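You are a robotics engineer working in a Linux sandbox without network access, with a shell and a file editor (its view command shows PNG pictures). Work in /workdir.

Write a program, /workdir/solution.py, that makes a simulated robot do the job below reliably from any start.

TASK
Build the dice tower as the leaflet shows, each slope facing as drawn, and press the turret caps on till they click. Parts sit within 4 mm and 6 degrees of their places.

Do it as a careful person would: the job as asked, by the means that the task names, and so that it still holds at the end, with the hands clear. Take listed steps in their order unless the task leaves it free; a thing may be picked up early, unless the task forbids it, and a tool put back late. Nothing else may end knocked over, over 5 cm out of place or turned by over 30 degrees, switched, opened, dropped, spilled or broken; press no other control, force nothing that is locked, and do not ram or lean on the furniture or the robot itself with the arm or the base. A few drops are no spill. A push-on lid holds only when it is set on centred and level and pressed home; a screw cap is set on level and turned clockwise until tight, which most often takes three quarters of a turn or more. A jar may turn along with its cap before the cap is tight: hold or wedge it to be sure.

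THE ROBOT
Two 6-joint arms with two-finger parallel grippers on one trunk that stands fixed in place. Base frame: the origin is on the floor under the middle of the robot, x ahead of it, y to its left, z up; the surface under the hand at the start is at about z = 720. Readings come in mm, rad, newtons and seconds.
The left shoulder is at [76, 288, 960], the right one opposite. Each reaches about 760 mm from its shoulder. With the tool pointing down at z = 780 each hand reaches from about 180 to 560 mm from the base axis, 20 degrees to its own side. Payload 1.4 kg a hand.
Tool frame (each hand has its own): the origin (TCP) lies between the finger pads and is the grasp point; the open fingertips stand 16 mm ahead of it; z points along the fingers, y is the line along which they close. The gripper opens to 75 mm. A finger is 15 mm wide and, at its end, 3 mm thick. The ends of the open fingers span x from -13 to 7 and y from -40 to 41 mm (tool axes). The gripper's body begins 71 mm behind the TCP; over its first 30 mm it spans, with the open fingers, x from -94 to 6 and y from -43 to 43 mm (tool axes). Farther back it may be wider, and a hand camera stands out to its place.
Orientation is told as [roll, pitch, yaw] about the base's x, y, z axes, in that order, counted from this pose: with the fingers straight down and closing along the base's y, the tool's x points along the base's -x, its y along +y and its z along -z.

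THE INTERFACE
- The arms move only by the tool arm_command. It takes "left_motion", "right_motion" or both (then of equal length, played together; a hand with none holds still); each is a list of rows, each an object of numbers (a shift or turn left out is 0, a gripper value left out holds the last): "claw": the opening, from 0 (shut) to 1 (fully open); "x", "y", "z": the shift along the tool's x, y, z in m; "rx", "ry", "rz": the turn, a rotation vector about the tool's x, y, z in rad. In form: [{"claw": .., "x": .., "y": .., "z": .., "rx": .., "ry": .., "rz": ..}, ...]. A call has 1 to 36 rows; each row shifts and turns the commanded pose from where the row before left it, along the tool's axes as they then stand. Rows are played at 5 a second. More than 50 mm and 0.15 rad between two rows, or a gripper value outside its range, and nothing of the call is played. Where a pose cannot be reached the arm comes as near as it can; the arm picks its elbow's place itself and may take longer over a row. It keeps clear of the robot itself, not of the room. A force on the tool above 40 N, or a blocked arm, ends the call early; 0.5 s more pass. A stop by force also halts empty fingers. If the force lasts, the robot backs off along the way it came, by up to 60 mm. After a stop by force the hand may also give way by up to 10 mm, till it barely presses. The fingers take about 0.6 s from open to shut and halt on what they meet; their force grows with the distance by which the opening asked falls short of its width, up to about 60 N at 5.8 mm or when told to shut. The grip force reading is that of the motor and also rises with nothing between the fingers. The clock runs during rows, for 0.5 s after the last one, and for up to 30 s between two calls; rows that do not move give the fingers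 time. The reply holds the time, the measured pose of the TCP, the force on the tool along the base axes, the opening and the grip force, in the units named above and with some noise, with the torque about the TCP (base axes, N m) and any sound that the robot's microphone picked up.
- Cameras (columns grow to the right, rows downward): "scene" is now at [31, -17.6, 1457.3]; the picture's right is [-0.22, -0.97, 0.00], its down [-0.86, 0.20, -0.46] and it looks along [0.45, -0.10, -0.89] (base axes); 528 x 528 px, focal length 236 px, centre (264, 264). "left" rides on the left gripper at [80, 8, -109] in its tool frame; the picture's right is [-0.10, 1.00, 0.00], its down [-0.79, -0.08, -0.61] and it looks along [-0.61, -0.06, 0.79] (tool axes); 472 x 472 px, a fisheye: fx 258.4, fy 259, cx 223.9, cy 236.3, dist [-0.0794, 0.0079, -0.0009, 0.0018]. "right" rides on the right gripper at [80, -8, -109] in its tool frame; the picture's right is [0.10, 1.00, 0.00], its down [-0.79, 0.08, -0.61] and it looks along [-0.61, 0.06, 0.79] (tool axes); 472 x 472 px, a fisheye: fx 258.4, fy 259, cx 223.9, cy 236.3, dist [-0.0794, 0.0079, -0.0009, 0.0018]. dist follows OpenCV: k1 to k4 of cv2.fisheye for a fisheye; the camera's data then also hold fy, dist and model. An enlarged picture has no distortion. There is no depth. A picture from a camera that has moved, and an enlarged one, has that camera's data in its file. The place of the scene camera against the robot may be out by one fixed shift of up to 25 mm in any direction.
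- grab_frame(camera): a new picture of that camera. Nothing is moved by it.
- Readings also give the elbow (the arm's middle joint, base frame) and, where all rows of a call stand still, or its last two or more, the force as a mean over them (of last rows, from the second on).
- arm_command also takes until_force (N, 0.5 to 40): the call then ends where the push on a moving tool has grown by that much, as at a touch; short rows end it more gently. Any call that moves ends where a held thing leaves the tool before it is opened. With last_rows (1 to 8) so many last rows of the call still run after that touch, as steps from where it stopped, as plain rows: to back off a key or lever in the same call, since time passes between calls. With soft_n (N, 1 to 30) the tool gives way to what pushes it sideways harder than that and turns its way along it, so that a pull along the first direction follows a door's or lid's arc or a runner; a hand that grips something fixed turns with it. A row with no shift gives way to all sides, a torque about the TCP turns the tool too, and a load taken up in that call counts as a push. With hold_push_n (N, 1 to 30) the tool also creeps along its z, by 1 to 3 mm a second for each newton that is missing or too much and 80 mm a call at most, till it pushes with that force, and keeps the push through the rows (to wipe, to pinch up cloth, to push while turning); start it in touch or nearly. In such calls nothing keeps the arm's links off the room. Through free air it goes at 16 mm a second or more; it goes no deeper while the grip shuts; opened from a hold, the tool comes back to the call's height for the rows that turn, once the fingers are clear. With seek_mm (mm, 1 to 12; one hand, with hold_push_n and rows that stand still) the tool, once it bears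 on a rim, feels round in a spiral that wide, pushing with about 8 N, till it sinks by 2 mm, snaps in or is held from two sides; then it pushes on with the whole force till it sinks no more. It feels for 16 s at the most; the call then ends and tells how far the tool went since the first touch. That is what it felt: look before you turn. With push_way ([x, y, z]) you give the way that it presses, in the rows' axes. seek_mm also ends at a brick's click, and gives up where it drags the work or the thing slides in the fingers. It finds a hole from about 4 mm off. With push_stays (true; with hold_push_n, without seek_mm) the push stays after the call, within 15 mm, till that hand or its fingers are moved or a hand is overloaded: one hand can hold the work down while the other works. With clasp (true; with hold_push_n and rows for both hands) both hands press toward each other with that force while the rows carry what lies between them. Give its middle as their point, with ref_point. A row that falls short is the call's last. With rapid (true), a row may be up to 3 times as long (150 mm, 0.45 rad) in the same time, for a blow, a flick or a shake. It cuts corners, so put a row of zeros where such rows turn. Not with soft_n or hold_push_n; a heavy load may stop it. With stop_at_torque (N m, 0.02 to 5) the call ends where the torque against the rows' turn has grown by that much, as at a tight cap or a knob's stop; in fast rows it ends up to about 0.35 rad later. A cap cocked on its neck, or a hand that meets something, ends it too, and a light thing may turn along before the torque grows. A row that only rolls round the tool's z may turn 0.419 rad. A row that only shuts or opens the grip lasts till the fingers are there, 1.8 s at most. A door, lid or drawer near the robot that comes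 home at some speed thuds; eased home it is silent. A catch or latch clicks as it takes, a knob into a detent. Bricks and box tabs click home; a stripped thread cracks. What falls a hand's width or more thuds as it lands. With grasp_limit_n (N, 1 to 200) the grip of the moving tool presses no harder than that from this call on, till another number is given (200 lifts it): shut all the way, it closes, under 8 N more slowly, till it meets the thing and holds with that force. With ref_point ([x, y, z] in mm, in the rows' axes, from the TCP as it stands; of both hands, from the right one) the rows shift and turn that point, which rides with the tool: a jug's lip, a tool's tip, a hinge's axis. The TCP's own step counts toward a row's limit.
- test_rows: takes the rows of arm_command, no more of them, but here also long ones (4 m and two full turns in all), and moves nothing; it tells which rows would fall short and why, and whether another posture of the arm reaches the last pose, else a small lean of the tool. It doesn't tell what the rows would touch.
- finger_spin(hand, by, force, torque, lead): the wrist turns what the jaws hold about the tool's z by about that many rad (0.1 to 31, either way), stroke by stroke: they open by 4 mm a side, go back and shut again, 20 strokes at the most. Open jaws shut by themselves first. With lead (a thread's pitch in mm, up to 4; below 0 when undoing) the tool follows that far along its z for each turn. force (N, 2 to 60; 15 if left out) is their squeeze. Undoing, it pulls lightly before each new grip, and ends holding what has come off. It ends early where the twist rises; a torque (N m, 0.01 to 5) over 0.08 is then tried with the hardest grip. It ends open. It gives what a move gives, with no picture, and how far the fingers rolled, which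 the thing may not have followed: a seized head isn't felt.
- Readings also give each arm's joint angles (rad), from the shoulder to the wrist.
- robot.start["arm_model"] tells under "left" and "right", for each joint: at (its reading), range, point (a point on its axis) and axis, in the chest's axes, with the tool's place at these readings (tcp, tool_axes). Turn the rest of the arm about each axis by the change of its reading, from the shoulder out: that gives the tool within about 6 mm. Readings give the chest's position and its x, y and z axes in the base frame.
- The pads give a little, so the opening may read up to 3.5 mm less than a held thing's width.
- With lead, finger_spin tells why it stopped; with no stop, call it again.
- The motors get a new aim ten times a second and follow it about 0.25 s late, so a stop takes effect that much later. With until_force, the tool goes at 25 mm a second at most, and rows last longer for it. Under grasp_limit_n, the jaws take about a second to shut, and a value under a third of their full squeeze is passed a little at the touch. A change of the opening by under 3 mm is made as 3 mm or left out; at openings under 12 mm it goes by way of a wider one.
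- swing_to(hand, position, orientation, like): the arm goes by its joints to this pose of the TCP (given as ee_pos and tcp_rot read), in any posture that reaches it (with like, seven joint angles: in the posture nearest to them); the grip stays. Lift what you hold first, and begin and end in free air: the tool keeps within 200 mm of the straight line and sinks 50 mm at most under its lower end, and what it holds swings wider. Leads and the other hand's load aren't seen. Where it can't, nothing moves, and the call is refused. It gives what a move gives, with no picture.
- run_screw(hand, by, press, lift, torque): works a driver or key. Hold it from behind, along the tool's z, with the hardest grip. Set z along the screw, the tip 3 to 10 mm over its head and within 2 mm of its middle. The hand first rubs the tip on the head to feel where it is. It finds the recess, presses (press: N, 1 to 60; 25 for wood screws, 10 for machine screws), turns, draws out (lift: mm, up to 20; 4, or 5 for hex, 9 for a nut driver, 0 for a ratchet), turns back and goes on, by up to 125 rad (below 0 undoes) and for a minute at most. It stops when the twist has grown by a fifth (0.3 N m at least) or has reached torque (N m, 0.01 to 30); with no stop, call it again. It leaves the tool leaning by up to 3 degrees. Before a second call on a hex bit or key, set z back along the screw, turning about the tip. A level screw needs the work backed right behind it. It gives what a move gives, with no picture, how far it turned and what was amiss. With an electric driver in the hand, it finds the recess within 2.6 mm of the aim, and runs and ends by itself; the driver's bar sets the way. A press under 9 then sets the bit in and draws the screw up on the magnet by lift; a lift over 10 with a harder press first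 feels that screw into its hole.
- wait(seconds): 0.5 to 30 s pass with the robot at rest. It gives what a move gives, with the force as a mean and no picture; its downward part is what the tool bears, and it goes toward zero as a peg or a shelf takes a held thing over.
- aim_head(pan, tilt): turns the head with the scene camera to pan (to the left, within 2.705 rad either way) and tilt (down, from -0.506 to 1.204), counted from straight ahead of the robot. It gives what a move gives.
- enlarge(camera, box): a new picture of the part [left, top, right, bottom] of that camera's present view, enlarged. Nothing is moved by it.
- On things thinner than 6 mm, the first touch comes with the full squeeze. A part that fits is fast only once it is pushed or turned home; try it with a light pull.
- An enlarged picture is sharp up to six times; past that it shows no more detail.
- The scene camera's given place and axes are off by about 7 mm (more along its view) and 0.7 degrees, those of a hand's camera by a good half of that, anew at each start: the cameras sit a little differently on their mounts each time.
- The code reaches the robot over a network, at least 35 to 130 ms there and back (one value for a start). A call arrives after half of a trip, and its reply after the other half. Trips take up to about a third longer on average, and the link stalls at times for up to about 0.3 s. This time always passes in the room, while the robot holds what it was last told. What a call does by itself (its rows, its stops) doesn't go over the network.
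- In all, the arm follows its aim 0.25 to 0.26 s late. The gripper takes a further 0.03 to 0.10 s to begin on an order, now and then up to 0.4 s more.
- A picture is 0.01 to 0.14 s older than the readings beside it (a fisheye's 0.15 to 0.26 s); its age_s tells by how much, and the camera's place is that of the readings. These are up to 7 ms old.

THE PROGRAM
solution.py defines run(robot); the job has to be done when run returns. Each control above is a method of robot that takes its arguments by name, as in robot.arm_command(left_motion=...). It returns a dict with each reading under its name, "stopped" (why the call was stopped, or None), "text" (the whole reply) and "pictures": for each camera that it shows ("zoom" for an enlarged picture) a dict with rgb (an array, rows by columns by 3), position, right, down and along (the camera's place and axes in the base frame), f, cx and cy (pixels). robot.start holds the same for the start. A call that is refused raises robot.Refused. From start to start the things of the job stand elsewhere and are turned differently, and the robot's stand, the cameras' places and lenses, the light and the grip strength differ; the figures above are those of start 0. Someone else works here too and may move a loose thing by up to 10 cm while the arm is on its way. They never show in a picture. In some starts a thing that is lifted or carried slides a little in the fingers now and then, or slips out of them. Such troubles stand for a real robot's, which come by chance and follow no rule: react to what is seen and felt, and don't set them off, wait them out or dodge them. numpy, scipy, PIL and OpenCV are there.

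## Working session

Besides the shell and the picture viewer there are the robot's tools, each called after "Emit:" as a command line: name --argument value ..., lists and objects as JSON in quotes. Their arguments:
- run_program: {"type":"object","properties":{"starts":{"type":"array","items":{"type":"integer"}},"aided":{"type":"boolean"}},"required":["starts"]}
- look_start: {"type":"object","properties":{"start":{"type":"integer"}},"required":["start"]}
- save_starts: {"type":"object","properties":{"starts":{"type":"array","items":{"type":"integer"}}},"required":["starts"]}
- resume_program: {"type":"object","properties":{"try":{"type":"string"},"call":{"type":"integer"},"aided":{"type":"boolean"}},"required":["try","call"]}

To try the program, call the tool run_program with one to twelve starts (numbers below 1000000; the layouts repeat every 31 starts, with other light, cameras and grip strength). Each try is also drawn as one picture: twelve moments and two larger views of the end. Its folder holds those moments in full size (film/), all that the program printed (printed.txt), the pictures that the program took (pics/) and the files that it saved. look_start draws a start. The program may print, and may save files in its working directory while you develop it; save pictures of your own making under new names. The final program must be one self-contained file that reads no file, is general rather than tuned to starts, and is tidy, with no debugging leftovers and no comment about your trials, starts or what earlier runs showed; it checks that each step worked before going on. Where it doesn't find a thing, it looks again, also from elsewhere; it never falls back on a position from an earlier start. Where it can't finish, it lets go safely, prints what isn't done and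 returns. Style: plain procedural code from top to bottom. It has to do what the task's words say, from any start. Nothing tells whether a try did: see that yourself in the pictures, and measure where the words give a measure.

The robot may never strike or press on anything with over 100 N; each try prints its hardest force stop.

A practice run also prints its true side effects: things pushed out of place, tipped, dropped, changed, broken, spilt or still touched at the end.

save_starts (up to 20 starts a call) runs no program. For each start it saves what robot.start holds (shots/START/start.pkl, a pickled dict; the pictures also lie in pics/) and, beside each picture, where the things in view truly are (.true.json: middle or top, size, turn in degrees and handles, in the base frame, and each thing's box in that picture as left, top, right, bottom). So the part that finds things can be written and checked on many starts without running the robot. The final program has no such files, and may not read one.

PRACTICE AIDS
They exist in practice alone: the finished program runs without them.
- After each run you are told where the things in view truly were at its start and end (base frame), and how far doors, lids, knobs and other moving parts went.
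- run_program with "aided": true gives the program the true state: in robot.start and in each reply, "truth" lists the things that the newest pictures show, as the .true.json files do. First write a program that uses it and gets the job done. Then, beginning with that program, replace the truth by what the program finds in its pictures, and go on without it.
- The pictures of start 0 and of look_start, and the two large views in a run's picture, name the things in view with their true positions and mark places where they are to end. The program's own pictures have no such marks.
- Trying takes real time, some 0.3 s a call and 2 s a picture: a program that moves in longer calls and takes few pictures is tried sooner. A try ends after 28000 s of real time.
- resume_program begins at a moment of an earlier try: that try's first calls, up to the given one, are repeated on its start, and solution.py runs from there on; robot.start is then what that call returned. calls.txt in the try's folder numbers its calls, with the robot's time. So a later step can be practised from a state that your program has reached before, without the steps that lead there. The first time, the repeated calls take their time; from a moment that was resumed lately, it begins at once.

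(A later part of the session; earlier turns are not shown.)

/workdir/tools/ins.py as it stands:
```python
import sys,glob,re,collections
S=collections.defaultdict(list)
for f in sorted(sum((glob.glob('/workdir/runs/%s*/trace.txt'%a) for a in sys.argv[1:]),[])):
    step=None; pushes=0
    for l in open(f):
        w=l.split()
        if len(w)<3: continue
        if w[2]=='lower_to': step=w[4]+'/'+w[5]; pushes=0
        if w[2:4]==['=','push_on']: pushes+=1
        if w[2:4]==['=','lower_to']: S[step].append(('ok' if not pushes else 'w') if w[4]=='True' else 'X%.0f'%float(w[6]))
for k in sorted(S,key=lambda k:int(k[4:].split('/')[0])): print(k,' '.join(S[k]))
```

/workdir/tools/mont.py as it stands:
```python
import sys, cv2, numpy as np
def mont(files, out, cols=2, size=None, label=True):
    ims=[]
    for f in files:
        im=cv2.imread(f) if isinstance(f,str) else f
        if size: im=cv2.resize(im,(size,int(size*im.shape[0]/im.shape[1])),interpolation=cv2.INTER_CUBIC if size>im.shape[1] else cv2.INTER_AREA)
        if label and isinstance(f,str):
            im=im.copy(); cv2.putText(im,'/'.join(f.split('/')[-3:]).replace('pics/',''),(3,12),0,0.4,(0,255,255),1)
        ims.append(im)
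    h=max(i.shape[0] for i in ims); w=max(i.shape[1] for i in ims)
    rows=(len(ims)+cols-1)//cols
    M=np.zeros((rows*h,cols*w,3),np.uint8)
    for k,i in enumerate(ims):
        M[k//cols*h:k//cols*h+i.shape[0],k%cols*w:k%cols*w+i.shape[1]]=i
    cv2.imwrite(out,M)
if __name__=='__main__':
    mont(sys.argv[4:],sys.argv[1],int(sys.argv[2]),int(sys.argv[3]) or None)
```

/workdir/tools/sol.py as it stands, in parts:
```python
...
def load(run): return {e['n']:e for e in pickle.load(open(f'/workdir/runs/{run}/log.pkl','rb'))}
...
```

```bash
cd /workdir && ls runs | tail -20; for s in 10 13 17; do echo == $s; grep -v 'base moved' runs/020_start$s/fence.txt | cut -c1-150; done; python3 tools/ins.py 01
```

```text
016_start8
016_start9
017_start10
017_start11
017_start12
017_start13
017_start14
017_start15
017_start16
017_start17
017_start18
017_start19
018_start0
019_start0
020_start10
020_start13
020_start14
020_start15
020_start17
020_start18
== 10
way 0 off +0 yaw +0.0 hover 11 calls 6s rel [-1.1 1.6 4.2 0.5 0.2 0.1] peck 16.2 down 13.3 1.4
way 1 off +0 yaw +0.0 hover 21 calls 22s rel [-0.3 2.0 4.3 -0.1 -0.4 -0.1] peck 20.0 jig 10.2 down 10.5 0.9
way 2 off +0 yaw +0.0 hover 16 calls 14s rel [-1.4 2.0 3.7 -0.8 1.1 -0.3] peck 22.2 jig 22.4 jig 22.2 jig 22.5 jig 22.6
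way 3 off +0 yaw +0.0 hover 7 calls 2s rel [-0.2 0.9 3.0 0.5 -1.0 -0.0] peck 21.0 seek 1.3 12s down 12.2 0.3
way 0 off +1 yaw +0.7 hover 17 calls 15s rel [-0.7 1.9 4.3 1.2 0.8 -0.1] peck 22.1 jig 22.5 jig 22.5 jig 22.4 jig 18.0 down 17.2 5.4
way 1 off +1 yaw +0.7 hover 21 calls 22s rel [0.5 1.1 3.0 0.9 1.9 -0.0] peck 21.5 jig 21.9 jig 21.8 jig 21.7 jig 21.6
way 2 off +0 yaw +0.0 hover 30 calls 32s rel [0.2 1.2 2.2 0.1 0.7 0.0] peck 21.3 jig 21.8 jig 21.8 jig 22.5 jig 22.7
way 3 off +1 yaw -0.7 hover 13 calls 9s rel [0.6 1.2 2.8 0.1 0.0 -0.0] peck 22.2 seek 20.5 30s
way 0 off -1 yaw -0.7 hover 36 calls 43s rel [-1.8 1.0 2.6 -0.2 -0.3 0.0] peck 21.2 jig 21.5 jig 21.2 jig 21.1 jig 21.2
way 1 off +0 yaw +0.0 hover 24 calls 23s rel [-0.2 1.3 3.2 0.5 1.2 -0.2] peck 20.9 jig 21.2 jig 13.6 down 11.2 0.4
way 2 off +1 yaw +0.7 hover 54 calls 65s rel [0.1 1.0 4.0 2.3 0.7 0.2] peck 22.5 jig 23.7 jig 22.7 jig 22.8 jig 22.1
way 3 off +1 yaw +0.0 hover 11 calls 9s rel [0.7 1.0 2.8 0.5 -0.5 0.3] peck 22.4 seek 17.2 31s down 20.3 19.3
way 0 off +0 yaw +0.0 hover 14 calls 10s rel [0.3 1.3 2.7 0.3 0.3 -0.2] peck 22.1 jig 22.5 jig 22.6 jig 21.9 jig 18.6 down 16.7 5.7
way 1 off -1 yaw +0.7 hover 55 calls 67s rel [-0.6 1.0 4.1 0.5 -1.1 0.1] peck 22.1 jig 22.4 jig 22.0 jig 21.3 jig 21.2
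way 2 off +1 yaw +0.0 hover 28 calls 34s rel [0.4 0.8 3.6 2.3 -0.0 -0.2] peck 21.2 jig 13.5 down 12.4 1.3
way 3 off +0 yaw +0.0 hover 12 calls 11s rel [-1.6 1.7 3.5 0.3 0.4 -0.2] peck 21.8 seek 15.7 32s down 20.9 17.4
way 0 off -1 yaw +0.0 hover 26 calls 26s rel [-0.7 1.0 4.1 0.5 0.7 0.1] peck 21.7 jig 22.2 jig 22.6 jig 21.8 jig 20.8
way 1 off -1 yaw +0.7 hover 11 calls 10s rel [0.3 0.8 3.1 0.4 1.1 0.2] peck 22.2 jig 22.8 jig 21.9 jig 21.7 jig 21.6
way 2 off +0 yaw +0.0 hover 21 calls 22s rel [-0.0 0.1 1.9 2.5 0.4 -0.1] peck 22.0 jig 15.4 down 12.6 -0.0
way 3 off -1 yaw +0.7 hover 29 calls 31s rel [-0.5 0.9 4.0 0.2 0.4 -0.1] peck 22.0 seek 0.5 45s down 11.6 0.2
way 0 off +1 yaw +0.7 hover 16 calls 13s rel [-0.5 1.7 4.4 0.1 0.8 -0.1] peck 22.1 jig 22.3 jig 22.4 jig 22.6 jig 22.2
way 1 off +0 yaw +0.0 hover 22 calls 19s rel [0.6 1.1 2.8 0.5 0.6 0.0] peck 21.0 jig 15.3 down 12.0 0.3
way 2 off -1 yaw +0.0 hover 13 calls 12s rel [-1.2 2.1 5.0 0.7 -0.3 0.2] peck 16.5 down 12.7 0.7
way 3 off -1 yaw +0.0 hover 13 calls 8s rel [-1.6 1.6 3.4 -0.2 0.0 -0.0] peck 21.3 seek 2.5 22s down 13.2 -0.8
== 13
way 0 off +0 yaw +0.0 hover 17 calls 10s rel [1.3 -1.3 3.8 -0.7 0.1 -0.0] peck 24.6 jig 22.4 jig 22.1 jig 21.9 jig 14.6 down 16.7 8.3
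way 1 off +0 yaw +0.0 hover 22 calls 22s rel [1.6 -1.1 2.6 0.9 0.5 -0.0] peck 17.6 down 15.5 0.3
way 2 off +0 yaw +0.0 hover 49 calls 53s rel [0.8 -0.1 2.9 -1.4 -0.3 -0.5] peck 21.9 jig 28.7 jig 21.6 jig 14.2 down 15.0 0.3
way 3 off +0 yaw +0.0 hover 12 calls 10s rel [0.8 -0.6 1.6 -0.1 -0.4 0.1] peck 17.6 down 13.7 2.1
way 0 off -1 yaw -0.7 hover 17 calls 11s rel [0.9 -1.3 3.9 -0.0 0.1 0.0] peck 21.9 jig 23.1 jig 23.0 jig 17.2 down 20.3 8.3
way 1 off -1 yaw -0.7 hover 15 calls 11s rel [1.7 -1.1 4.2 1.2 0.3 -0.0] peck 21.4 jig 22.0 jig 14.8 down 18.5 1.5
way 2 off +0 yaw +0.0 hover 10 calls 7s rel [1.3 -1.7 4.2 -0.5 0.9 -0.1] peck 23.0 jig 23.7 jig 23.3 jig 17.6 down 21.2 18.9
way 3 off +1 yaw +0.7 hover 14 calls 9s rel [1.3 -1.4 4.8 -0.9 -0.0 0.1] peck 22.6 seek 18.5 20s down 20.5 18.3
way 0 off +1 yaw -0.7 hover 19 calls 17s rel [1.5 -1.6 3.4 -0.3 -0.2 -0.1] peck 22.3 jig 22.5 jig 22.6 jig 22.1 jig 15.9 down 8.3 0.4
way 1 off +0 yaw +0.0 hover 45 calls 51s rel [1.9 -1.6 4.6 -1.7 0.4 0.3] peck 18.9 down 11.5 0.9
way 2 off +1 yaw +0.0 hover 12 calls 10s rel [1.0 -0.0 2.6 -1.6 0.1 -0.1] peck 22.3 jig 22.2 jig 24.8 jig 22.4 jig 20.1
way 3 off +1 yaw +0.7 hover 12 calls 6s rel [0.7 -1.3 4.0 -1.0 0.3 -0.0] peck 22.5 seek 18.0 22s down 20.8 18.6
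way 0 off +0 yaw +0.0 hover 32 calls 30s rel [0.3 -0.6 2.2 -0.7 0.3 -0.2] peck 21.5 jig 21.9 jig 19.0 down 13.4 0.3
way 1 off -1 yaw +0.0 hover 29 calls 29s rel [0.9 -1.0 2.3 -1.4 0.0 -0.1] peck 23.1 jig 23.3 jig 23.5 jig 23.8 jig 23.7
way 2 off +1 yaw -0.7 hover 31 calls 28s rel [1.8 -1.9 4.3 -1.2 -0.2 -0.1] peck 22.1 jig 22.4 jig 22.3 jig 22.3 jig 21.7
way 3 off +0 yaw +0.0 hover 50 calls 59s rel [-0.4 -1.0 1.9 -0.8 -0.2 -0.3] peck 21.6 seek -1.4 82s down 8.9 0.3
way 0 off +1 yaw +0.7 hover 21 calls 21s rel [1.9 -1.4 5.1 -0.4 0.3 0.2] peck 22.5 jig 23.1 jig 21.9 jig 21.4 jig 21.3
way 1 off +1 yaw +0.0 hover 41 calls 46s rel [1.5 -1.0 4.3 -2.2 -0.7 0.2] peck 22.6 jig 23.1 jig 22.8 jig 22.2 jig 21.8
way 2 off +0 yaw +0.0 hover 24 calls 27s rel [1.2 -0.7 4.3 -0.2 0.4 0.1] peck 22.2 jig 16.3 down 6.8 -2.2
way 3 off -1 yaw +0.0 hover 16 calls 13s rel [0.2 -2.0 4.8 -0.6 -0.1 -0.1] peck 22.1 seek 21.4 36s
way 0 off +1 yaw +0.0 hover 27 calls 23s rel [0.6 -0.8 2.3 -1.3 -0.2 0.3] peck 21.6 jig 22.2 jig 17.3 down 9.5 0.6
way 1 off +0 yaw +0.0 hover 43 calls 44s rel [0.3 -1.7 3.7 0.2 1.4 -0.4] peck 22.2 jig 22.3 jig 22.6 jig 22.0 jig 21.4
way 2 off -1 yaw +0.0 hover 30 calls 28s rel [0.5 -1.0 2.0 0.4 -0.8 -0.2] peck 22.0 jig 22.3 jig 23.1 jig 17.3 down 21.1 19.0
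way 3 off +1 yaw +0.0 hover 38 calls 41s rel [2.2 -2.1 5.4 -0.6 -1.3 -0.2] peck 22.5 seek 17.3 53s down 20.9 19.1
== 17
way 0 off +0 yaw +0.0 hover 18 calls 17s rel [-1.6 1.3 4.0 1.0 0.0 0.1] peck 20.1 jig 20.4 jig 19.7 jig 18.8 down 18.3 16.9
way 1 off +0 yaw +0.0 hover 43 calls 48s rel [-1.6 1.3 4.1 -1.3 1.4 0.2] peck 19.2 down 11.8 1.1
way 2 off +0 yaw +0.0 hover 49 calls 58s rel [0.7 0.8 3.3 1.5 -0.6 -0.1] peck 21.7 jig 14.5 down 9.2 -0.2
way 3 off +0 yaw +0.0 hover 20 calls 19s rel [-0.4 1.2 3.7 0.9 -0.1 0.2] peck 19.2 down 18.4 15.8
way 0 off -1 yaw +0.7 hover 20 calls 15s rel [-0.6 0.7 3.0 -0.6 0.2 0.1] peck 22.0 jig 22.3 jig 23.6 jig 22.5 jig 21.5
way 1 off +1 yaw +0.7 hover 25 calls 23s rel [-0.5 1.3 2.9 2.5 0.7 -0.0] peck 20.8 jig 21.1 jig 20.8 jig 20.8 jig 20.4
way 2 off +0 yaw +0.0 hover 18 calls 16s rel [0.2 1.2 1.9 1.6 0.8 0.3] peck 22.0 jig 22.2 jig 22.2 jig 22.2 jig 22.3
way 3 off +1 yaw +0.0 hover 9 calls 6s rel [-0.3 0.6 2.5 0.1 0.3 -0.0] peck 22.1 seek 20.4 26s
way 0 off -1 yaw +0.0 hover 20 calls 19s rel [0.6 0.8 2.6 0.8 0.5 0.2] peck 22.1 jig 16.4 down 12.0 0.2
way 1 off +0 yaw +0.0 hover 27 calls 30s rel [-0.6 0.8 2.4 0.1 -0.8 0.4] peck 21.2 jig 17.5 down 16.0 0.3
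way 2 off -1 yaw +0.7 hover 35 calls 36s rel [-1.5 0.4 3.7 -1.3 0.4 0.2] peck 21.7 jig 21.8 jig 21.7 jig 18.1 down 13.8 -0.0
way 3 off -1 yaw +0.0 hover 13 calls 8s rel [-0.1 2.0 5.1 0.5 -0.1 -0.1] peck 22.2 seek 16.5 18s down 21.2 19.0
way 0 off +0 yaw +0.0 hover 20 calls 19s rel [-1.2 1.3 4.1 0.0 0.5 0.2] peck 20.8 jig 10.1 down 11.4 0.2
way 1 off +1 yaw -0.7 hover 51 calls 56s rel [-0.5 1.6 4.1 -2.1 0.2 -0.1] peck 20.6 jig 20.8 jig 20.9 jig 20.7 jig 20.7
way 2 off +1 yaw -0.7 hover 37 calls 38s rel [-1.8 1.8 3.9 1.1 1.5 -0.1] peck 22.6 jig 23.2 jig 23.0 jig 22.6 jig 22.5
way 3 off +0 yaw +0.0 hover 20 calls 19s rel [0.6 1.4 2.9 -1.0 0.1 0.1] peck 18.0 down 10.7 -0.2
way 0 off +1 yaw +0.7 hover 16 calls 12s rel [-1.2 1.6 3.7 0.8 0.1 -0.1] peck 22.0 jig 22.3 jig 22.4 jig 22.4 jig 14.2 down 15.7 4.7
way 1 off -1 yaw -0.7 hover 32 calls 34s rel [-1.0 1.3 4.1 -1.3 -0.7 0.1] peck 22.7 jig 27.4 jig 22.3 jig 21.5 jig 13.8 down 15.5 5.0
way 2 off +0 yaw +0.0 hover 24 calls 26s rel [-0.1 1.8 3.1 0.2 1.5 -0.1] peck 22.9 jig 23.3 jig 23.2 jig 23.2 jig 20.9
way 3 off -1 yaw -0.7 hover 15 calls 11s rel [-0.2 1.1 3.5 -0.8 -1.1 -0.0] peck 20.9 seek 15.9 32s down 17.0 15.0
way 0 off +1 yaw -0.7 hover 23 calls 20s rel [-1.6 0.9 3.8 1.0 0.8 0.1] peck 21.8 jig 22.1 jig 17.2 down 14.8 1.8
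way 1 off +0 yaw +0.0 hover 12 calls 11s rel [-1.2 1.8 4.8 0.5 -1.2 0.2] peck 21.2 jig 21.5 jig 17.1 down 12.8 -0.1
way 2 off -1 yaw -0.7 hover 20 calls 19s rel [-0.6 1.1 4.4 2.3 1.0 0.1] peck 22.1 jig 22.2 jig 22.1 jig 16.6 down 13.7 1.8
way 3 off +1 yaw -0.7 hover 23 calls 24s rel [-0.2 1.0 2.1 0.3 -0.4 0.4] peck 22.0 seek 15.3 40s down 20.2 18.5
step0/0 ok ok X0 w w X119 w ok ok X120 w
step1/0 ok ok ok ok ok ok ok ok
step2/0 ok ok ok ok X34 ok ok ok ok
step3/0 w ok w ok w w w ok ok ok ok ok ok X15 ok
step4/0 w w w w w ok ok ok ok ok ok ok
step5/0 X2 X17 ok w w ok ok w ok ok ok ok ok ok
step6/0 ok w w X8 w ok ok ok X15 ok ok ok ok ok
step7/140 ok ok ok ok ok
step7/0 ok ok ok ok ok
step8/140 ok ok ok
step8/0 ok ok ok
step9/140 ok ok ok ok ok w ok
step9/0 ok X8 X115 X109 ok
step10/140 ok ok
step10/0 ok ok
step11/0 w X2 w X1 X1 X1 X1 X1 X1 w w ok ok ok ok ok ok
step12/4 ok ok ok ok ok ok X9 ok
step13/4 ok ok ok ok ok ok
step14/4 ok ok ok ok ok
step15/4 ok ok
step16/0 w X15 X17 X17 X11 X16 ok X16 X14 X18 X19 X18 ok X20 ok ok X20 X20 X20 X20 X18 X14 X12 X20 ok X8 X13 ok
```

```bash
cd /workdir && for s in 10 13 14 18; do echo == $s; grep -E "plan_hop|RAISE|look_at_work|find_in_f" runs/020_start$s/trace.txt | grep -B4 "cannot hold" | sed 's/  */ /g' | cut -c1-220 | head -12; done
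```

```text
== 10
 440 729.3 = look_at_work 90/1414 88/520 d [0.0 0.1 -0.2][-0.0 0.0 -0.0] in base [174.6 1.3 33.9 -0.2 2.0 -90.8] cpu 0.5
 449 750.5 = look_at_work 89/1406 88/519 d [0.1 0.2 -0.1][0.2 -0.2 -0.1] in base [172.2 -0.7 37.5 0.5 0.0 -90.0] cpu 0.4
 457 759.9 = look_at_work 89/1398 90/515 d [-0.0 0.0 0.0][0.0 0.0 0.1] in base [175.0 0.8 33.7 0.4 -2.3 -90.1] cpu 0.4
 465 773.1 = look_at_work 89/1422 88/520 d [-0.0 -0.0 0.0][0.0 0.1 -0.0] in base [173.0 -0.9 39.3 -0.3 0.0 -90.0] cpu 0.4
 465 773.1 RAISE hover_at Trouble('the right arm cannot hold the fence over its place') 
== 13
 213 408.2 = look_at_work 91/1409 92/487 d [0.2 0.5 1.1][-0.0 0.3 -0.2] in base [173.6 2.6 33.8 1.2 -0.4 89.7] cpu 0.4
 221 416.7 = look_at_work 91/1392 95/483 d [0.0 0.0 -0.0][0.0 0.0 -0.0] in base [175.8 0.3 34.5 0.1 -0.4 89.9] cpu 0.6
 225 419.1 = look_at_work 91/1406 92/499 d [-0.0 -0.0 0.1][0.1 -0.1 0.0] in base [175.0 0.6 35.3 0.4 -0.3 90.1] cpu 0.6
 233 431.7 = look_at_work 91/1383 71/511 d [-0.2 -0.3 -1.4][0.1 -0.2 0.2] in base [171.5 -1.9 34.6 0.1 0.6 90.2] cpu 0.6
 233 431.7 RAISE hover_at Trouble('the right arm cannot hold the fence over its place') 
--
 338 595.3 = look_at_work 87/1433 84/507 d [0.0 0.1 -0.0][0.0 -0.1 0.0] in base [176.5 0.5 40.7 -0.4 -0.6 90.0] cpu 0.5
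 348 607.2 = look_at_work 89/1440 83/527 d [-0.1 0.2 0.0][0.2 -0.3 0.3] in base [174.4 1.7 36.3 0.4 -0.0 90.3] cpu 0.4
 361 623.7 = look_at_work 88/1446 84/507 d [0.2 -0.0 -0.2][-0.1 0.3 -0.3] in base [175.5 1.5 36.3 0.2 0.3 89.8] cpu 0.4
 370 640.2 = look_at_work 88/1437 52/488 d [-3.3 0.2 -1.4][1.4 -0.5 3.3] in base [172.5 -2.5 37.9 1.0 -1.0 93.1] cpu 0.4
 370 640.2 RAISE hover_at Trouble('the right arm cannot hold the fence over its place') 
--
== 14
 290 514.4 = look_at_work 89/1496 68/501 d [-0.0 -0.2 0.1][-0.1 0.1 0.0] in base [177.7 1.2 42.5 -0.2 -0.4 90.1] cpu 0.5
 301 527.6 = look_at_work 89/1430 93/497 d [0.0 0.2 -0.1][0.0 -0.0 -0.0] in base [174.0 1.8 33.6 0.7 0.5 89.9] cpu 0.4
 311 539.2 = look_at_work 89/1427 92/496 d [-0.0 0.1 -0.1][0.0 -0.0 0.0] in base [175.0 1.6 34.9 -1.6 1.0 90.0] cpu 0.4
 320 555.8 = look_at_work 89/1463 94/503 d [0.0 -0.0 0.0][0.1 -0.0 -0.0] in base [174.5 -0.2 41.0 -0.1 -0.0 90.0] cpu 0.4
 320 555.8 RAISE hover_at Trouble('the right arm cannot hold the fence over its place') 
== 18
 145 274.1 = look_at_work 66/1435 76/481 d [-0.1 0.4 -0.5][0.1 0.2 0.1] in base [174.2 0.4 34.9 0.2 -2.5 -90.1] cpu 0.6
 156 287.8 = look_at_work 66/1463 74/485 d [-0.0 0.0 0.1][0.0 -0.1 0.1] in base [174.5 0.6 34.8 0.5 -1.6 -89.7] cpu 0.6
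 163 295.1 = look_at_work 64/1466 71/491 d [-0.0 0.1 -0.0][0.0 0.0 0.0] in base [175.2 -0.9 34.9 0.5 -2.2 -89.9] cpu 0.4
 172 316.1 = look_at_work 68/1477 65/488 d [0.2 -0.1 -0.2][0.7 -0.3 -0.2] in base [174.2 0.7 38.7 0.4 0.9 -90.1] cpu 0.4
 172 316.1 RAISE hover_at Trouble('the right arm cannot hold the fence over its place') 
```

```bash
cd /workdir && cat tools/dry2.py; cat tools/sol.py; grep -h "plan_hop" runs/020_start*/trace.txt | grep -v None | sed 's/  */ /g' | cut -c1-220 | grep " 6\]" | head -20
```

```text
from sol import *
def fake_hop(parts,goals):
    for part in parts:
        t0=time.process_time(); plan=plan_for(part,goals)
        if plan: break
    else: LOG.append('NONE:'+part.kind); raise Trouble
    arm,g,a,place,b=plan
    LOG.append('%s%s%s%.0f/%.0f'%(part.kind[:2],arm.name[0].upper(),'' if place in goals else '*',np.degrees(np.arccos(min(-a[2,2],1))),np.degrees(np.arccos(min(-b[2,2],1))))+('(%.0fs)'%(time.process_time()-t0) if time.process_time()-t0>3 else ''))
    part.racked=False; set_pose(part,b@inverse(inverse(part.pose)@a))
    if place.step: note_if_seated(part,place.step)
    return place in goals
import sol; sol.hop=fake_hop
def prepare(st):
    if st>=10:
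        run='017_start%d'%st; restore(run,[s for s in states(run) if s[2]=='do_step'][0]); world.things.append(new_thing('trunk',shift(0,0,720)))
    else: load_world(st)
    for t in world.things: t.racked=t.kind in ('post','fence',*PANELS)
def until(k):
    for _ in range(80):
        if len(built_in())>=k: break
        do_step()
if __name__=='__main__':
    for st in eval(sys.argv[1]):
        prepare(st); LOG=[]
        try: until(int(sys.argv[2]))
        except Trouble as e: LOG.append('FAIL')
        print(st,'site',world.site[:2,3],'%.2f'%heading(world.site),' '.join(LOG),flush=True)
import os; os.environ['OPENBLAS_NUM_THREADS']='1'
import glob,pickle,time,sys,json
for _f in sorted(glob.glob('/workdir/src/[0-9]*.py')): exec(compile(open(_f).read(),_f,'exec'))
from mont import mont
np.set_printoptions(linewidth=200,suppress=True,precision=2)
def load(run): return {e['n']:e for e in pickle.load(open(f'/workdir/runs/{run}/log.pkl','rb'))}
def pic(e): return list(e['r']['pictures'].values())[0]
def draw(v,bodies,screens=(),scale=1,crop=None,im=None):
    if im is None: im=cv2.resize(np.ascontiguousarray(v.rgb[:,:,::-1]),None,fx=scale,fy=scale,interpolation=cv2.INTER_CUBIC)
    U=[]
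    for b in bodies:
        i=seen_edges(v,b,[*bodies,*screens])
        if not len(i): continue
        u,n,_,_=trace(v,b,i); d,s=nearest_edge(v,u,n,2); U.append(u)
        for p,dd,ss in zip((u+.5)*scale-.5,d,s):
            cv2.circle(im,(int(round(p[0]*8)),int(round(p[1]*8))),5,(0,255,0) if abs(dd)<0.9 and ss>0.03 else (255,0,255),-1,cv2.LINE_AA,3)
    if crop and U:
        U=np.vstack(U)*scale; lo=np.maximum(U.min(0)-crop,0).astype(int); hi=(U.max(0)+crop).astype(int); im=im[lo[1]:hi[1],lo[0]:hi[0]]
    return im
NAMES={'dice tower base':'base','dice ramp':'ramp','dice chute':'chute','corner post':'post','wall panel':'wall','window panel':'window','gate panel':'gate','tower crown':'crown','end fence':'fence','turret cap':'cap'}
def true_pose(t):
    k=NAMES[t['name']]; return k,shift(*t['centre'])@turn(Z,np.radians(t['yaw']))@shift(*-KINDS[k].model.middle)
def mosaic(L):
    T=[pic(e) for e in L.values() if e['tag']=='tile']; lo=np.min([(-t['cx'],-t['cy']) for t in T],0); hi=np.max([(528-t['cx'],528-t['cy']) for t in T],0)
    im=np.zeros((int(hi[1]-lo[1])+1,int(hi[0]-lo[0])+1,3),np.uint8)
    for t in T:
        M=np.array([[1,0,-t['cx']-lo[0]],[0,1,-t['cy']-lo[1]]]); cv2.warpAffine(t['rgb'],M,im.shape[1::-1],im,cv2.INTER_CUBIC,cv2.BORDER_TRANSPARENT)
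    return {**T[0],'rgb':im,'cx':-lo[0],'cy':-lo[1]}
def load_world(st):
    d=pickle.load(open(f'/workdir/shots/world{st}.pkl','rb')); world.__dict__.update(d); world.things=[new_thing(t.kind,t.pose) for t in d['things']]+[new_thing(k,shift(0,0,720)) for k in ('mast','trunk')]
    world.arms=[new_arm('left',1),new_arm('right',-1)]; world.dice=np.random.default_rng(0); world.mirages=[]; world.clicks=0
    for a in world.arms: a.reading=np.array([0.9*a.side,0.3,1.4,1.3,0,0]); a.mount=shift(80,8*a.side,-109)
    if not hasattr(world,'grasps'): world.grasps={k:grasps_of(k) for k in HOLDS}
def unflat(x, seen):
    if x[0] == 'R':
        if x[2] not in seen: seen[x[2]] = Record(); seen[x[2]].__dict__.update({k: unflat(v, seen) for k, v in x[1].items()})
        return seen[x[2]]
    if x[0] in 'LT': return (list if x[0] == 'L' else tuple)(unflat(v, seen) for v in x[1])
    return x[1]
def states(run):
    out=[]
    with open(f'/workdir/runs/{run}/states.pkl','rb') as f:
        while True:
            try: out.append(pickle.load(f))
            except EOFError: return out
class Replay:
    def __init__(s,run,n): s.run=run; s.n=n
    def enlarge(s,**k):
        s.n+=1; return {'pictures':{'zoom':saved_pic(s.run,s.n)}}
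def saved_pic(run,n):
    calls=[int(l.split()[0]) for l in open(f'/workdir/runs/{run}/calls.txt') if 'enlarge' in l]
    files=sorted(glob.glob(f'/workdir/runs/{run}/pics/*_zoom.png'),key=lambda f:int(os.path.basename(f).split('_')[0]))
    p=files[calls.index(n)-len(calls)][:-4]; c=json.load(open(p+'.json')); c['rgb']=cv2.imread(p+'.png')[:,:,::-1].copy(); return c
def restore(run,s):
    w,args=unflat(s[4],{}); world.__dict__.update(w.__dict__); world.robot=Replay(run,s[0]); world.lenses=pickle.load(open(f'/workdir/runs/{run}/lenses.pkl','rb'))
    if not hasattr(world,'grasps'): world.grasps={k:grasps_of(k) for k in HOLDS}
    return args
def state_at(run,n,name): return [s for s in states(run) if s[0]==n and s[2]==name][-1]
import builtins
LAST=Record(fit=None)
_fit0=fit
def fit(views,bodies,screens=(),*a,**k):
    _fit0(views,bodies,screens,*a,**k); LAST.fit=(views,bodies,screens); LAST.all=getattr(LAST,'all',[])[-30:]+[LAST.fit]
def overlays(f=None,scale=1.5):
    views,bodies,screens=f or LAST.fit; return [draw(v,bodies,screens,scale) for v in views]
 89 195.8 = plan_hop right grasp[0 0 24 6] T[415 -392 760 20] place[552 -107 727 77] T[551 -110 758 20] q[-0.21 0.64 1.90 0.60 0.35 1.55][0.35 1.16 0.91 0.89 -0.29 -0.98] cpu 0.0
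 484 813.4 = plan_hop right grasp[0 0 24 6] T[369 -229 752 20] place[549 -114 728 76] T[548 -116 760 20] q[0.24 0.44 2.32 0.06 0.14 0.39][0.33 1.12 0.99 0.84 -0.29 -0.96] cpu 0.0
 111 254.9 = plan_hop right grasp[0 0 24 6] T[345 -339 759 30] place[572 -64 729 77] T[571 -68 760 30] q[-0.29 0.47 2.23 0.53 -0.52 -1.75][0.36 1.21 0.83 0.79 -0.43 -0.92] cpu 0.0
 254 477.8 = plan_hop right grasp[-20 0 24 6] T[250 135 758 29] place[570 -67 728 77] T[565 -91 759 30] q[1.12 0.78 1.72 0.17 -0.19 -0.33][0.32 1.14 0.97 0.74 -0.44 -0.96] cpu 0.0
 392 686.7 = plan_hop right grasp[-20 0 24 6] T[263 149 762 29] place[570 -68 727 77] T[565 -91 758 30] q[1.10 0.84 1.57 0.30 -0.27 -0.48][0.32 1.14 0.98 0.73 -0.44 -0.95] cpu 0.0
 540 903.5 = plan_hop right grasp[0 0 24 6] T[240 224 757 31] place[570 -68 728 77] T[569 -72 759 30] q[1.22 1.02 1.25 0.35 -0.13 -0.21][0.35 1.19 0.88 0.77 -0.43 -0.92] cpu 0.0
 612 1017.2 = plan_hop right grasp[-20 0 24 6] T[256 194 757 30] place[570 -68 728 77] T[565 -91 759 30] q[1.14 0.97 1.32 0.40 -0.30 -0.54][0.32 1.13 0.98 0.73 -0.44 -0.95] cpu 0.0
 774 1253.3 = plan_hop right grasp[-20 0 24 6] T[261 131 759 40] place[570 -68 728 77] T[564 -92 758 40] q[1.05 0.74 1.87 -0.05 -0.38 -0.49][0.27 1.06 1.19 0.51 -0.60 -0.95] cpu 0.0
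 97 216.5 = plan_hop right grasp[0 0 24 6] T[418 -335 760 20] place[552 -126 728 77] T[552 -128 759 20] q[-0.14 0.61 1.95 0.55 -0.35 -1.48][0.31 1.13 0.96 0.87 -0.30 -1.01] cpu 0.0
 339 595.0 = plan_hop right grasp[0 0 24 6] T[443 51 751 30] place[553 -124 728 77] T[552 -128 759 30] q[0.82 1.03 1.22 0.60 0.45 0.98][0.26 1.04 1.17 0.67 -0.46 -1.03] cpu 0.0
 119 240.3 = plan_hop right grasp[0 0 24 6] T[448 -332 760 20] place[570 -147 726 78] T[570 -150 757 20] q[0.17 0.80 1.75 0.65 0.34 -1.41][0.11 1.11 1.13 0.79 -0.33 1.92] cpu 0.6
 100 199.5 = plan_hop right grasp[0 0 24 6] T[458 -378 758 40] place[591 -87 728 78] T[590 -92 758 40] q[-0.01 0.76 1.76 0.59 0.70 1.51][0.26 1.20 0.91 0.67 -0.61 -0.98] cpu 0.0
 78 165.6 = plan_hop right grasp[0 0 24 6] T[389 -380 760 20] place[560 -143 726 78] T[559 -145 758 19] q[-0.19 0.55 2.05 0.52 0.35 1.51][0.28 1.15 0.92 0.91 -0.30 -1.05] cpu 0.0
 192 361.5 = plan_hop right grasp[0 0 24 6] T[251 -84 752 20] place[570 -145 731 78] T[568 -148 763 20] q[1.00 0.83 1.76 0.87 0.16 -0.44][0.12 1.05 1.23 0.71 -0.31 1.92] cpu 0.0
```

```bash
cd /workdir && for s in 10 13; do echo == $s; grep 'base moved' runs/020_start$s/fence.txt | cut -c1-150 | head -24; done; tools/show 020_start13 150 233 160 | grep -v "line_up" | head -40
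```

```text
== 10
   base moved [0.0 0.0 0.0] grip [8.5 0.3 28.9 -177.0 0.7 31.6]
   base moved [-0.4 0.7 0.1] grip [8.5 0.3 28.9 -177.1 0.7 31.6]
   base moved [-0.4 -0.6 -0.2] grip [8.4 0.3 28.9 -177.1 0.7 31.0]
   base moved [0.4 -1.0 0.0] grip [8.4 0.3 28.9 -177.0 0.6 31.6]
   base moved [0.4 -1.2 -0.3] grip [8.4 0.3 28.9 -177.1 0.7 31.2]
   base moved [-2.3 0.9 -0.0] grip [8.5 0.3 28.7 -177.0 0.7 31.7]
   base moved [0.8 -0.9 -0.1] grip [8.8 0.3 29.0 -176.8 0.8 32.7]
   base moved [-0.2 0.2 -0.1] grip [8.9 0.3 28.4 -176.7 0.8 33.2]
   base moved [-0.1 -0.2 0.1] grip [9.5 0.3 28.1 -176.3 0.7 35.5]
   base moved [-0.4 0.4 0.1] grip [9.7 0.3 27.8 -176.1 0.7 36.3]
   base moved [0.0 0.4 -0.0] grip [10.0 0.3 27.3 -175.8 0.7 37.8]
   base moved [-0.2 0.1 0.0] grip [10.0 0.3 27.5 -175.9 0.7 37.7]
   base moved [-0.1 -0.3 0.0] grip [9.8 0.3 27.6 -176.0 0.7 37.2]
   base moved [-1.0 -0.2 -0.2] grip [9.8 0.3 27.5 -175.9 0.8 37.3]
   base moved [-0.2 0.3 0.2] grip [9.6 0.3 27.5 -176.1 0.7 36.8]
   base moved [-0.4 0.0 -0.1] grip [9.6 0.3 27.4 -176.1 0.7 36.4]
   base moved [1.6 -2.9 -0.6] grip [8.5 0.3 27.9 -176.9 0.7 32.4]
   base moved [-1.2 1.5 0.2] grip [8.4 0.3 28.0 -176.9 0.7 32.2]
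   base moved [0.9 -0.7 -0.0] grip [8.4 0.3 27.8 -177.0 0.7 32.2]
   base moved [-0.4 -0.5 -0.2] grip [8.3 0.3 27.7 -177.0 0.7 32.1]
   base moved [-0.8 0.0 -0.1] grip [7.8 0.3 27.8 -177.3 0.7 30.3]
   base moved [0.2 -0.2 0.0] grip [7.9 0.3 27.9 -177.3 0.7 30.5]
   base moved [-0.3 0.2 -0.2] grip [7.7 0.3 28.0 -177.4 0.7 30.1]
   base moved [-1.2 0.7 0.2] grip [7.7 0.3 28.0 -177.4 0.7 29.8]
== 13
   base moved [0.0 0.0 0.0] grip [0.6 0.3 38.5 -1.2 -141.4 -0.9]
   base moved [-1.0 -3.0 -0.6] grip [0.4 0.0 38.5 -0.4 -141.9 -0.5]
   base moved [-0.7 0.5 -0.2] grip [0.4 0.1 38.4 -0.5 -142.0 -0.3]
   base moved [0.1 -0.1 0.0] grip [0.1 0.1 38.7 -0.6 -142.5 -0.6]
   base moved [-0.3 0.4 0.2] grip [0.0 0.1 38.6 -0.7 -142.5 -0.6]
   base moved [-0.0 -0.5 -0.1] grip [0.0 0.1 38.7 -0.5 -142.6 -0.6]
   base moved [0.3 -0.5 -0.1] grip [-0.0 0.1 38.6 -0.6 -142.6 -0.6]
   base moved [0.1 -1.0 -0.1] grip [-0.4 0.1 38.4 -0.6 -143.1 -0.5]
   base moved [-1.7 2.1 0.2] grip [-0.7 0.0 38.3 -0.4 -143.8 -0.5]
   base moved [0.2 1.0 0.2] grip [-0.9 0.3 38.4 -0.9 -144.0 -0.6]
   base moved [0.3 -0.6 -0.3] grip [-0.8 0.0 38.3 -0.5 -144.0 -0.4]
   base moved [-0.1 -0.1 0.0] grip [-1.2 0.1 38.2 -0.6 -144.8 -0.5]
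   base moved [0.0 -0.2 0.1] grip [-1.8 0.0 38.3 -0.5 -145.6 -0.5]
   base moved [-0.2 -0.2 -0.0] grip [-1.7 0.1 38.4 -0.6 -145.6 -0.6]
   base moved [0.1 0.3 0.0] grip [-1.8 0.0 38.7 -0.5 -145.7 -0.7]
   base moved [0.7 -1.0 -0.1] grip [-1.7 0.0 38.4 -0.3 -146.1 -0.4]
   base moved [0.4 -0.6 -0.2] grip [-2.0 0.1 38.0 -0.6 -146.0 -0.5]
   base moved [-0.5 -0.0 0.1] grip [-1.9 0.1 38.1 -0.6 -145.9 -0.6]
   base moved [2.2 5.5 0.4] grip [-2.2 0.1 37.9 -0.5 -146.3 -0.4]
   base moved [-2.2 -3.6 -0.1] grip [-2.5 0.1 37.9 -0.5 -147.0 -0.5]
   base moved [0.1 -0.2 -0.0] grip [-2.9 0.3 38.1 -1.0 -147.4 -0.8]
   base moved [0.2 -1.3 -0.2] grip [-2.4 -0.0 38.0 -0.4 -147.0 -0.5]
   base moved [-0.6 0.4 -0.0] grip [-3.2 0.0 38.4 -0.5 -147.9 -0.6]
   base moved [0.2 -2.0 -0.2] grip [-3.7 0.4 38.0 -1.5 -148.5 -1.0]
 150 316.0 = look_at_work 90/1367 90/496 d [-3.0 -0.1 -2.2][1.8 0.2 2.8] in base [173.1 2.1 33.8 1.6 -1.4 92.9]
 154 318.4 = look_at_work 91/1391 91/504 d [-0.2 -0.5 -0.6][-0.0 -0.0 0.1] in base [175.2 0.4 31.8 1.5 -0.7 90.1]
 167 335.0 = look_at_work 91/1420 94/481 d [0.2 0.3 0.8][-0.1 0.1 -0.1] in base [175.2 -0.6 35.7 1.4 0.3 89.6]
 187 379.6 hover_at right step16 22 0.40 
 190 379.6 = look_at_work 90/1357 72/489 d [-0.1 -0.2 -0.6][0.0 -0.2 -0.0] in base [176.9 1.1 35.2 0.1 -0.2 90.0]
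 205 399.4 = look_at_work 91/1440 71/496 d [-0.2 -0.2 -0.5][0.1 -0.1 0.3] in base [176.8 3.3 38.2 0.6 -1.1 90.6]
 213 408.2 = look_at_work 91/1409 92/487 d [0.2 0.5 1.1][-0.0 0.3 -0.2] in base [173.6 2.6 33.8 1.2 -0.4 89.7]
 221 416.7 = look_at_work 91/1392 95/483 d [0.0 0.0 -0.0][0.0 0.0 -0.0] in base [175.8 0.3 34.5 0.1 -0.4 89.9]
 225 419.1 = look_at_work 91/1406 92/499 d [-0.0 -0.0 0.1][0.1 -0.1 0.0] in base [175.0 0.6 35.3 0.4 -0.3 90.1]
 230 431.7 hover_at right step16 22 0.40 
 233 431.7 = look_at_work 91/1383 71/511 d [-0.2 -0.3 -1.4][0.1 -0.2 0.2] in base [171.5 -1.9 34.6 0.1 0.6 90.2]
 233 431.7 RAISE hover_at Trouble('the right arm cannot hold the fence over its place') 
 233 431.7 back_off left 
 233 431.7 back_off right 
```

```bash
cd /workdir && cat > /tmp/q.py <<'E'
import sys; sys.path.insert(0,'tools')
from sol import *
for run,a,b in (('020_start13',140,234),('020_start10',430,466)):
    R=pickle.load(open(f'runs/{run}/readings.pkl','rb'))
    for n,name,r,aims in R:
        if a<=n<=b and name!='truth' and name!='enlarge' and n%3==0: print(n,name,r['right_ee_pos'],np.round(r['right_joint angles'],2), np.round(aims[1],2))
E
python3 /tmp/q.py
```

```text
144 arm_command [581.6, -50.3, 793.0] [ 0.38  1.21  0.    0.71  0.87  1.12 -0.97] [ 0.38  1.21  0.71  0.87 -0.45 -0.97]
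147 arm_command [579.6, -51.9, 791.8] [ 0.36  1.21  0.    0.72  0.87  1.08 -0.97] [ 0.37  1.21  0.72  0.86 -0.49 -0.97]
156 arm_command [581.3, -53.4, 790.9] [ 0.36  1.21  0.    0.73  0.85  1.1  -0.92] [ 0.36  1.2   0.73  0.84 -0.47 -0.91]
159 arm_command [583.2, -52.6, 793.5] [ 0.37  1.21  0.    0.72  0.85  1.1  -0.92] [ 0.37  1.2   0.72  0.85 -0.47 -0.91]
162 arm_command [582.9, -53.0, 791.5] [ 0.37  1.23  0.    0.68  0.88  1.11 -0.92] [ 0.37  1.21  0.7   0.87 -0.46 -0.91]
168 arm_command [586.0, -52.8, 798.9] [ 0.36  1.23  0.    0.64  0.91  1.1  -0.93] [ 0.37  1.23  0.67  0.89 -0.47 -0.92]
171 arm_command [586.4, -49.7, 798.9] [ 0.37  1.25  0.    0.62  0.92  1.09 -0.92] [ 0.37  1.25  0.64  0.9  -0.47 -0.92]
174 arm_command [581.7, -52.2, 791.4] [ 0.37  1.25  0.    0.63  0.92  1.1  -0.92] [ 0.37  1.25  0.63  0.92 -0.47 -0.93]
177 arm_command [582.1, -51.4, 788.9] [ 0.37  1.26  0.    0.62  0.92  1.09 -0.92] [ 0.37  1.26  0.62  0.92 -0.48 -0.92]
180 arm_command [585.4, -47.0, 788.6] [ 0.37  1.28  0.    0.58  0.93  1.09 -0.92] [ 0.37  1.28  0.6   0.93 -0.48 -0.92]
183 arm_command [596.1, -41.8, 788.9] [ 0.36  1.33  0.    0.49  0.93  1.07 -0.9 ] [ 0.37  1.32  0.51  0.93 -0.5  -0.91]
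186 arm_command [593.2, -51.8, 770.1] [ 0.37  1.24  0.    0.74  0.76  1.14 -0.92] [ 0.38  1.24  0.76  0.78 -0.45 -0.92]
192 arm_command [577.4, -53.3, 789.4] [ 0.37  1.22  0.    0.71  0.88  1.11 -0.92] [ 0.37  1.21  0.71  0.87 -0.46 -0.92]
195 arm_command [577.7, -53.6, 789.1] [ 0.37  1.22  0.    0.71  0.88  1.11 -0.92] [ 0.37  1.2   0.72  0.87 -0.46 -0.92]
198 arm_command [576.7, -54.1, 790.0] [ 0.37  1.2   0.    0.73  0.87  1.12 -0.92] [ 0.37  1.2   0.72  0.87 -0.46 -0.92]
201 arm_command [576.6, -54.1, 790.1] [ 0.37  1.2   0.    0.73  0.87  1.11 -0.92] [ 0.37  1.2   0.73  0.87 -0.46 -0.92]
207 arm_command [577.7, -55.4, 788.6] [ 0.37  1.2   0.    0.74  0.86  1.12 -0.92] [ 0.37  1.19  0.74  0.85 -0.45 -0.91]
210 arm_command [578.2, -53.4, 791.1] [ 0.37  1.18  0.    0.77  0.83  1.11 -0.91] [ 0.37  1.18  0.77  0.83 -0.46 -0.91]
216 arm_command [581.5, -53.3, 795.0] [ 0.37  1.18  0.    0.75  0.84  1.12 -0.91] [ 0.37  1.18  0.77  0.83 -0.45 -0.91]
222 arm_command [578.6, -54.4, 792.7] [ 0.37  1.18  0.    0.76  0.84  1.12 -0.92] [ 0.37  1.18  0.77  0.83 -0.45 -0.92]
228 arm_command [576.3, -53.6, 778.8] [ 0.38  1.2   0.    0.78  0.81  1.13 -0.92] [ 0.37  1.2   0.79  0.8  -0.44 -0.92]
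432 arm_command [557.1, -112.1, 788.0] [ 0.33  1.09  0.    0.92  0.89  1.28 -0.91] [ 0.33  1.08  0.93  0.89 -0.29 -0.91]
435 arm_command [557.6, -113.8, 788.8] [ 0.33  1.09  0.    0.92  0.9   1.29 -0.91] [ 0.33  1.08  0.93  0.89 -0.29 -0.91]
441 arm_command [555.1, -112.7, 783.3] [ 0.34  1.1   0.    0.92  0.9   1.28 -0.91] [ 0.33  1.1   0.92  0.89 -0.29 -0.91]
444 arm_command [558.8, -112.7, 785.5] [ 0.33  1.1   0.    0.91  0.9   1.28 -0.89] [ 0.33  1.1   0.92  0.89 -0.29 -0.9 ]
450 arm_command [555.3, -113.5, 786.0] [ 0.34  1.07  0.    0.98  0.85  1.31 -0.92] [ 0.34  1.05  0.99  0.84 -0.26 -0.92]
453 arm_command [555.7, -110.7, 787.7] [ 0.36  1.07  0.    0.97  0.86  1.34 -0.91] [ 0.35  1.05  0.98  0.85 -0.24 -0.91]
459 arm_command [554.5, -112.4, 777.2] [ 0.36  1.09  0.    0.98  0.84  1.35 -0.91] [ 0.36  1.07  0.98  0.85 -0.22 -0.91]
462 arm_command [554.9, -113.9, 793.0] [ 0.34  1.07  0.    0.94  0.9   1.31 -0.92] [ 0.34  1.06  0.94  0.9  -0.26 -0.92]
```

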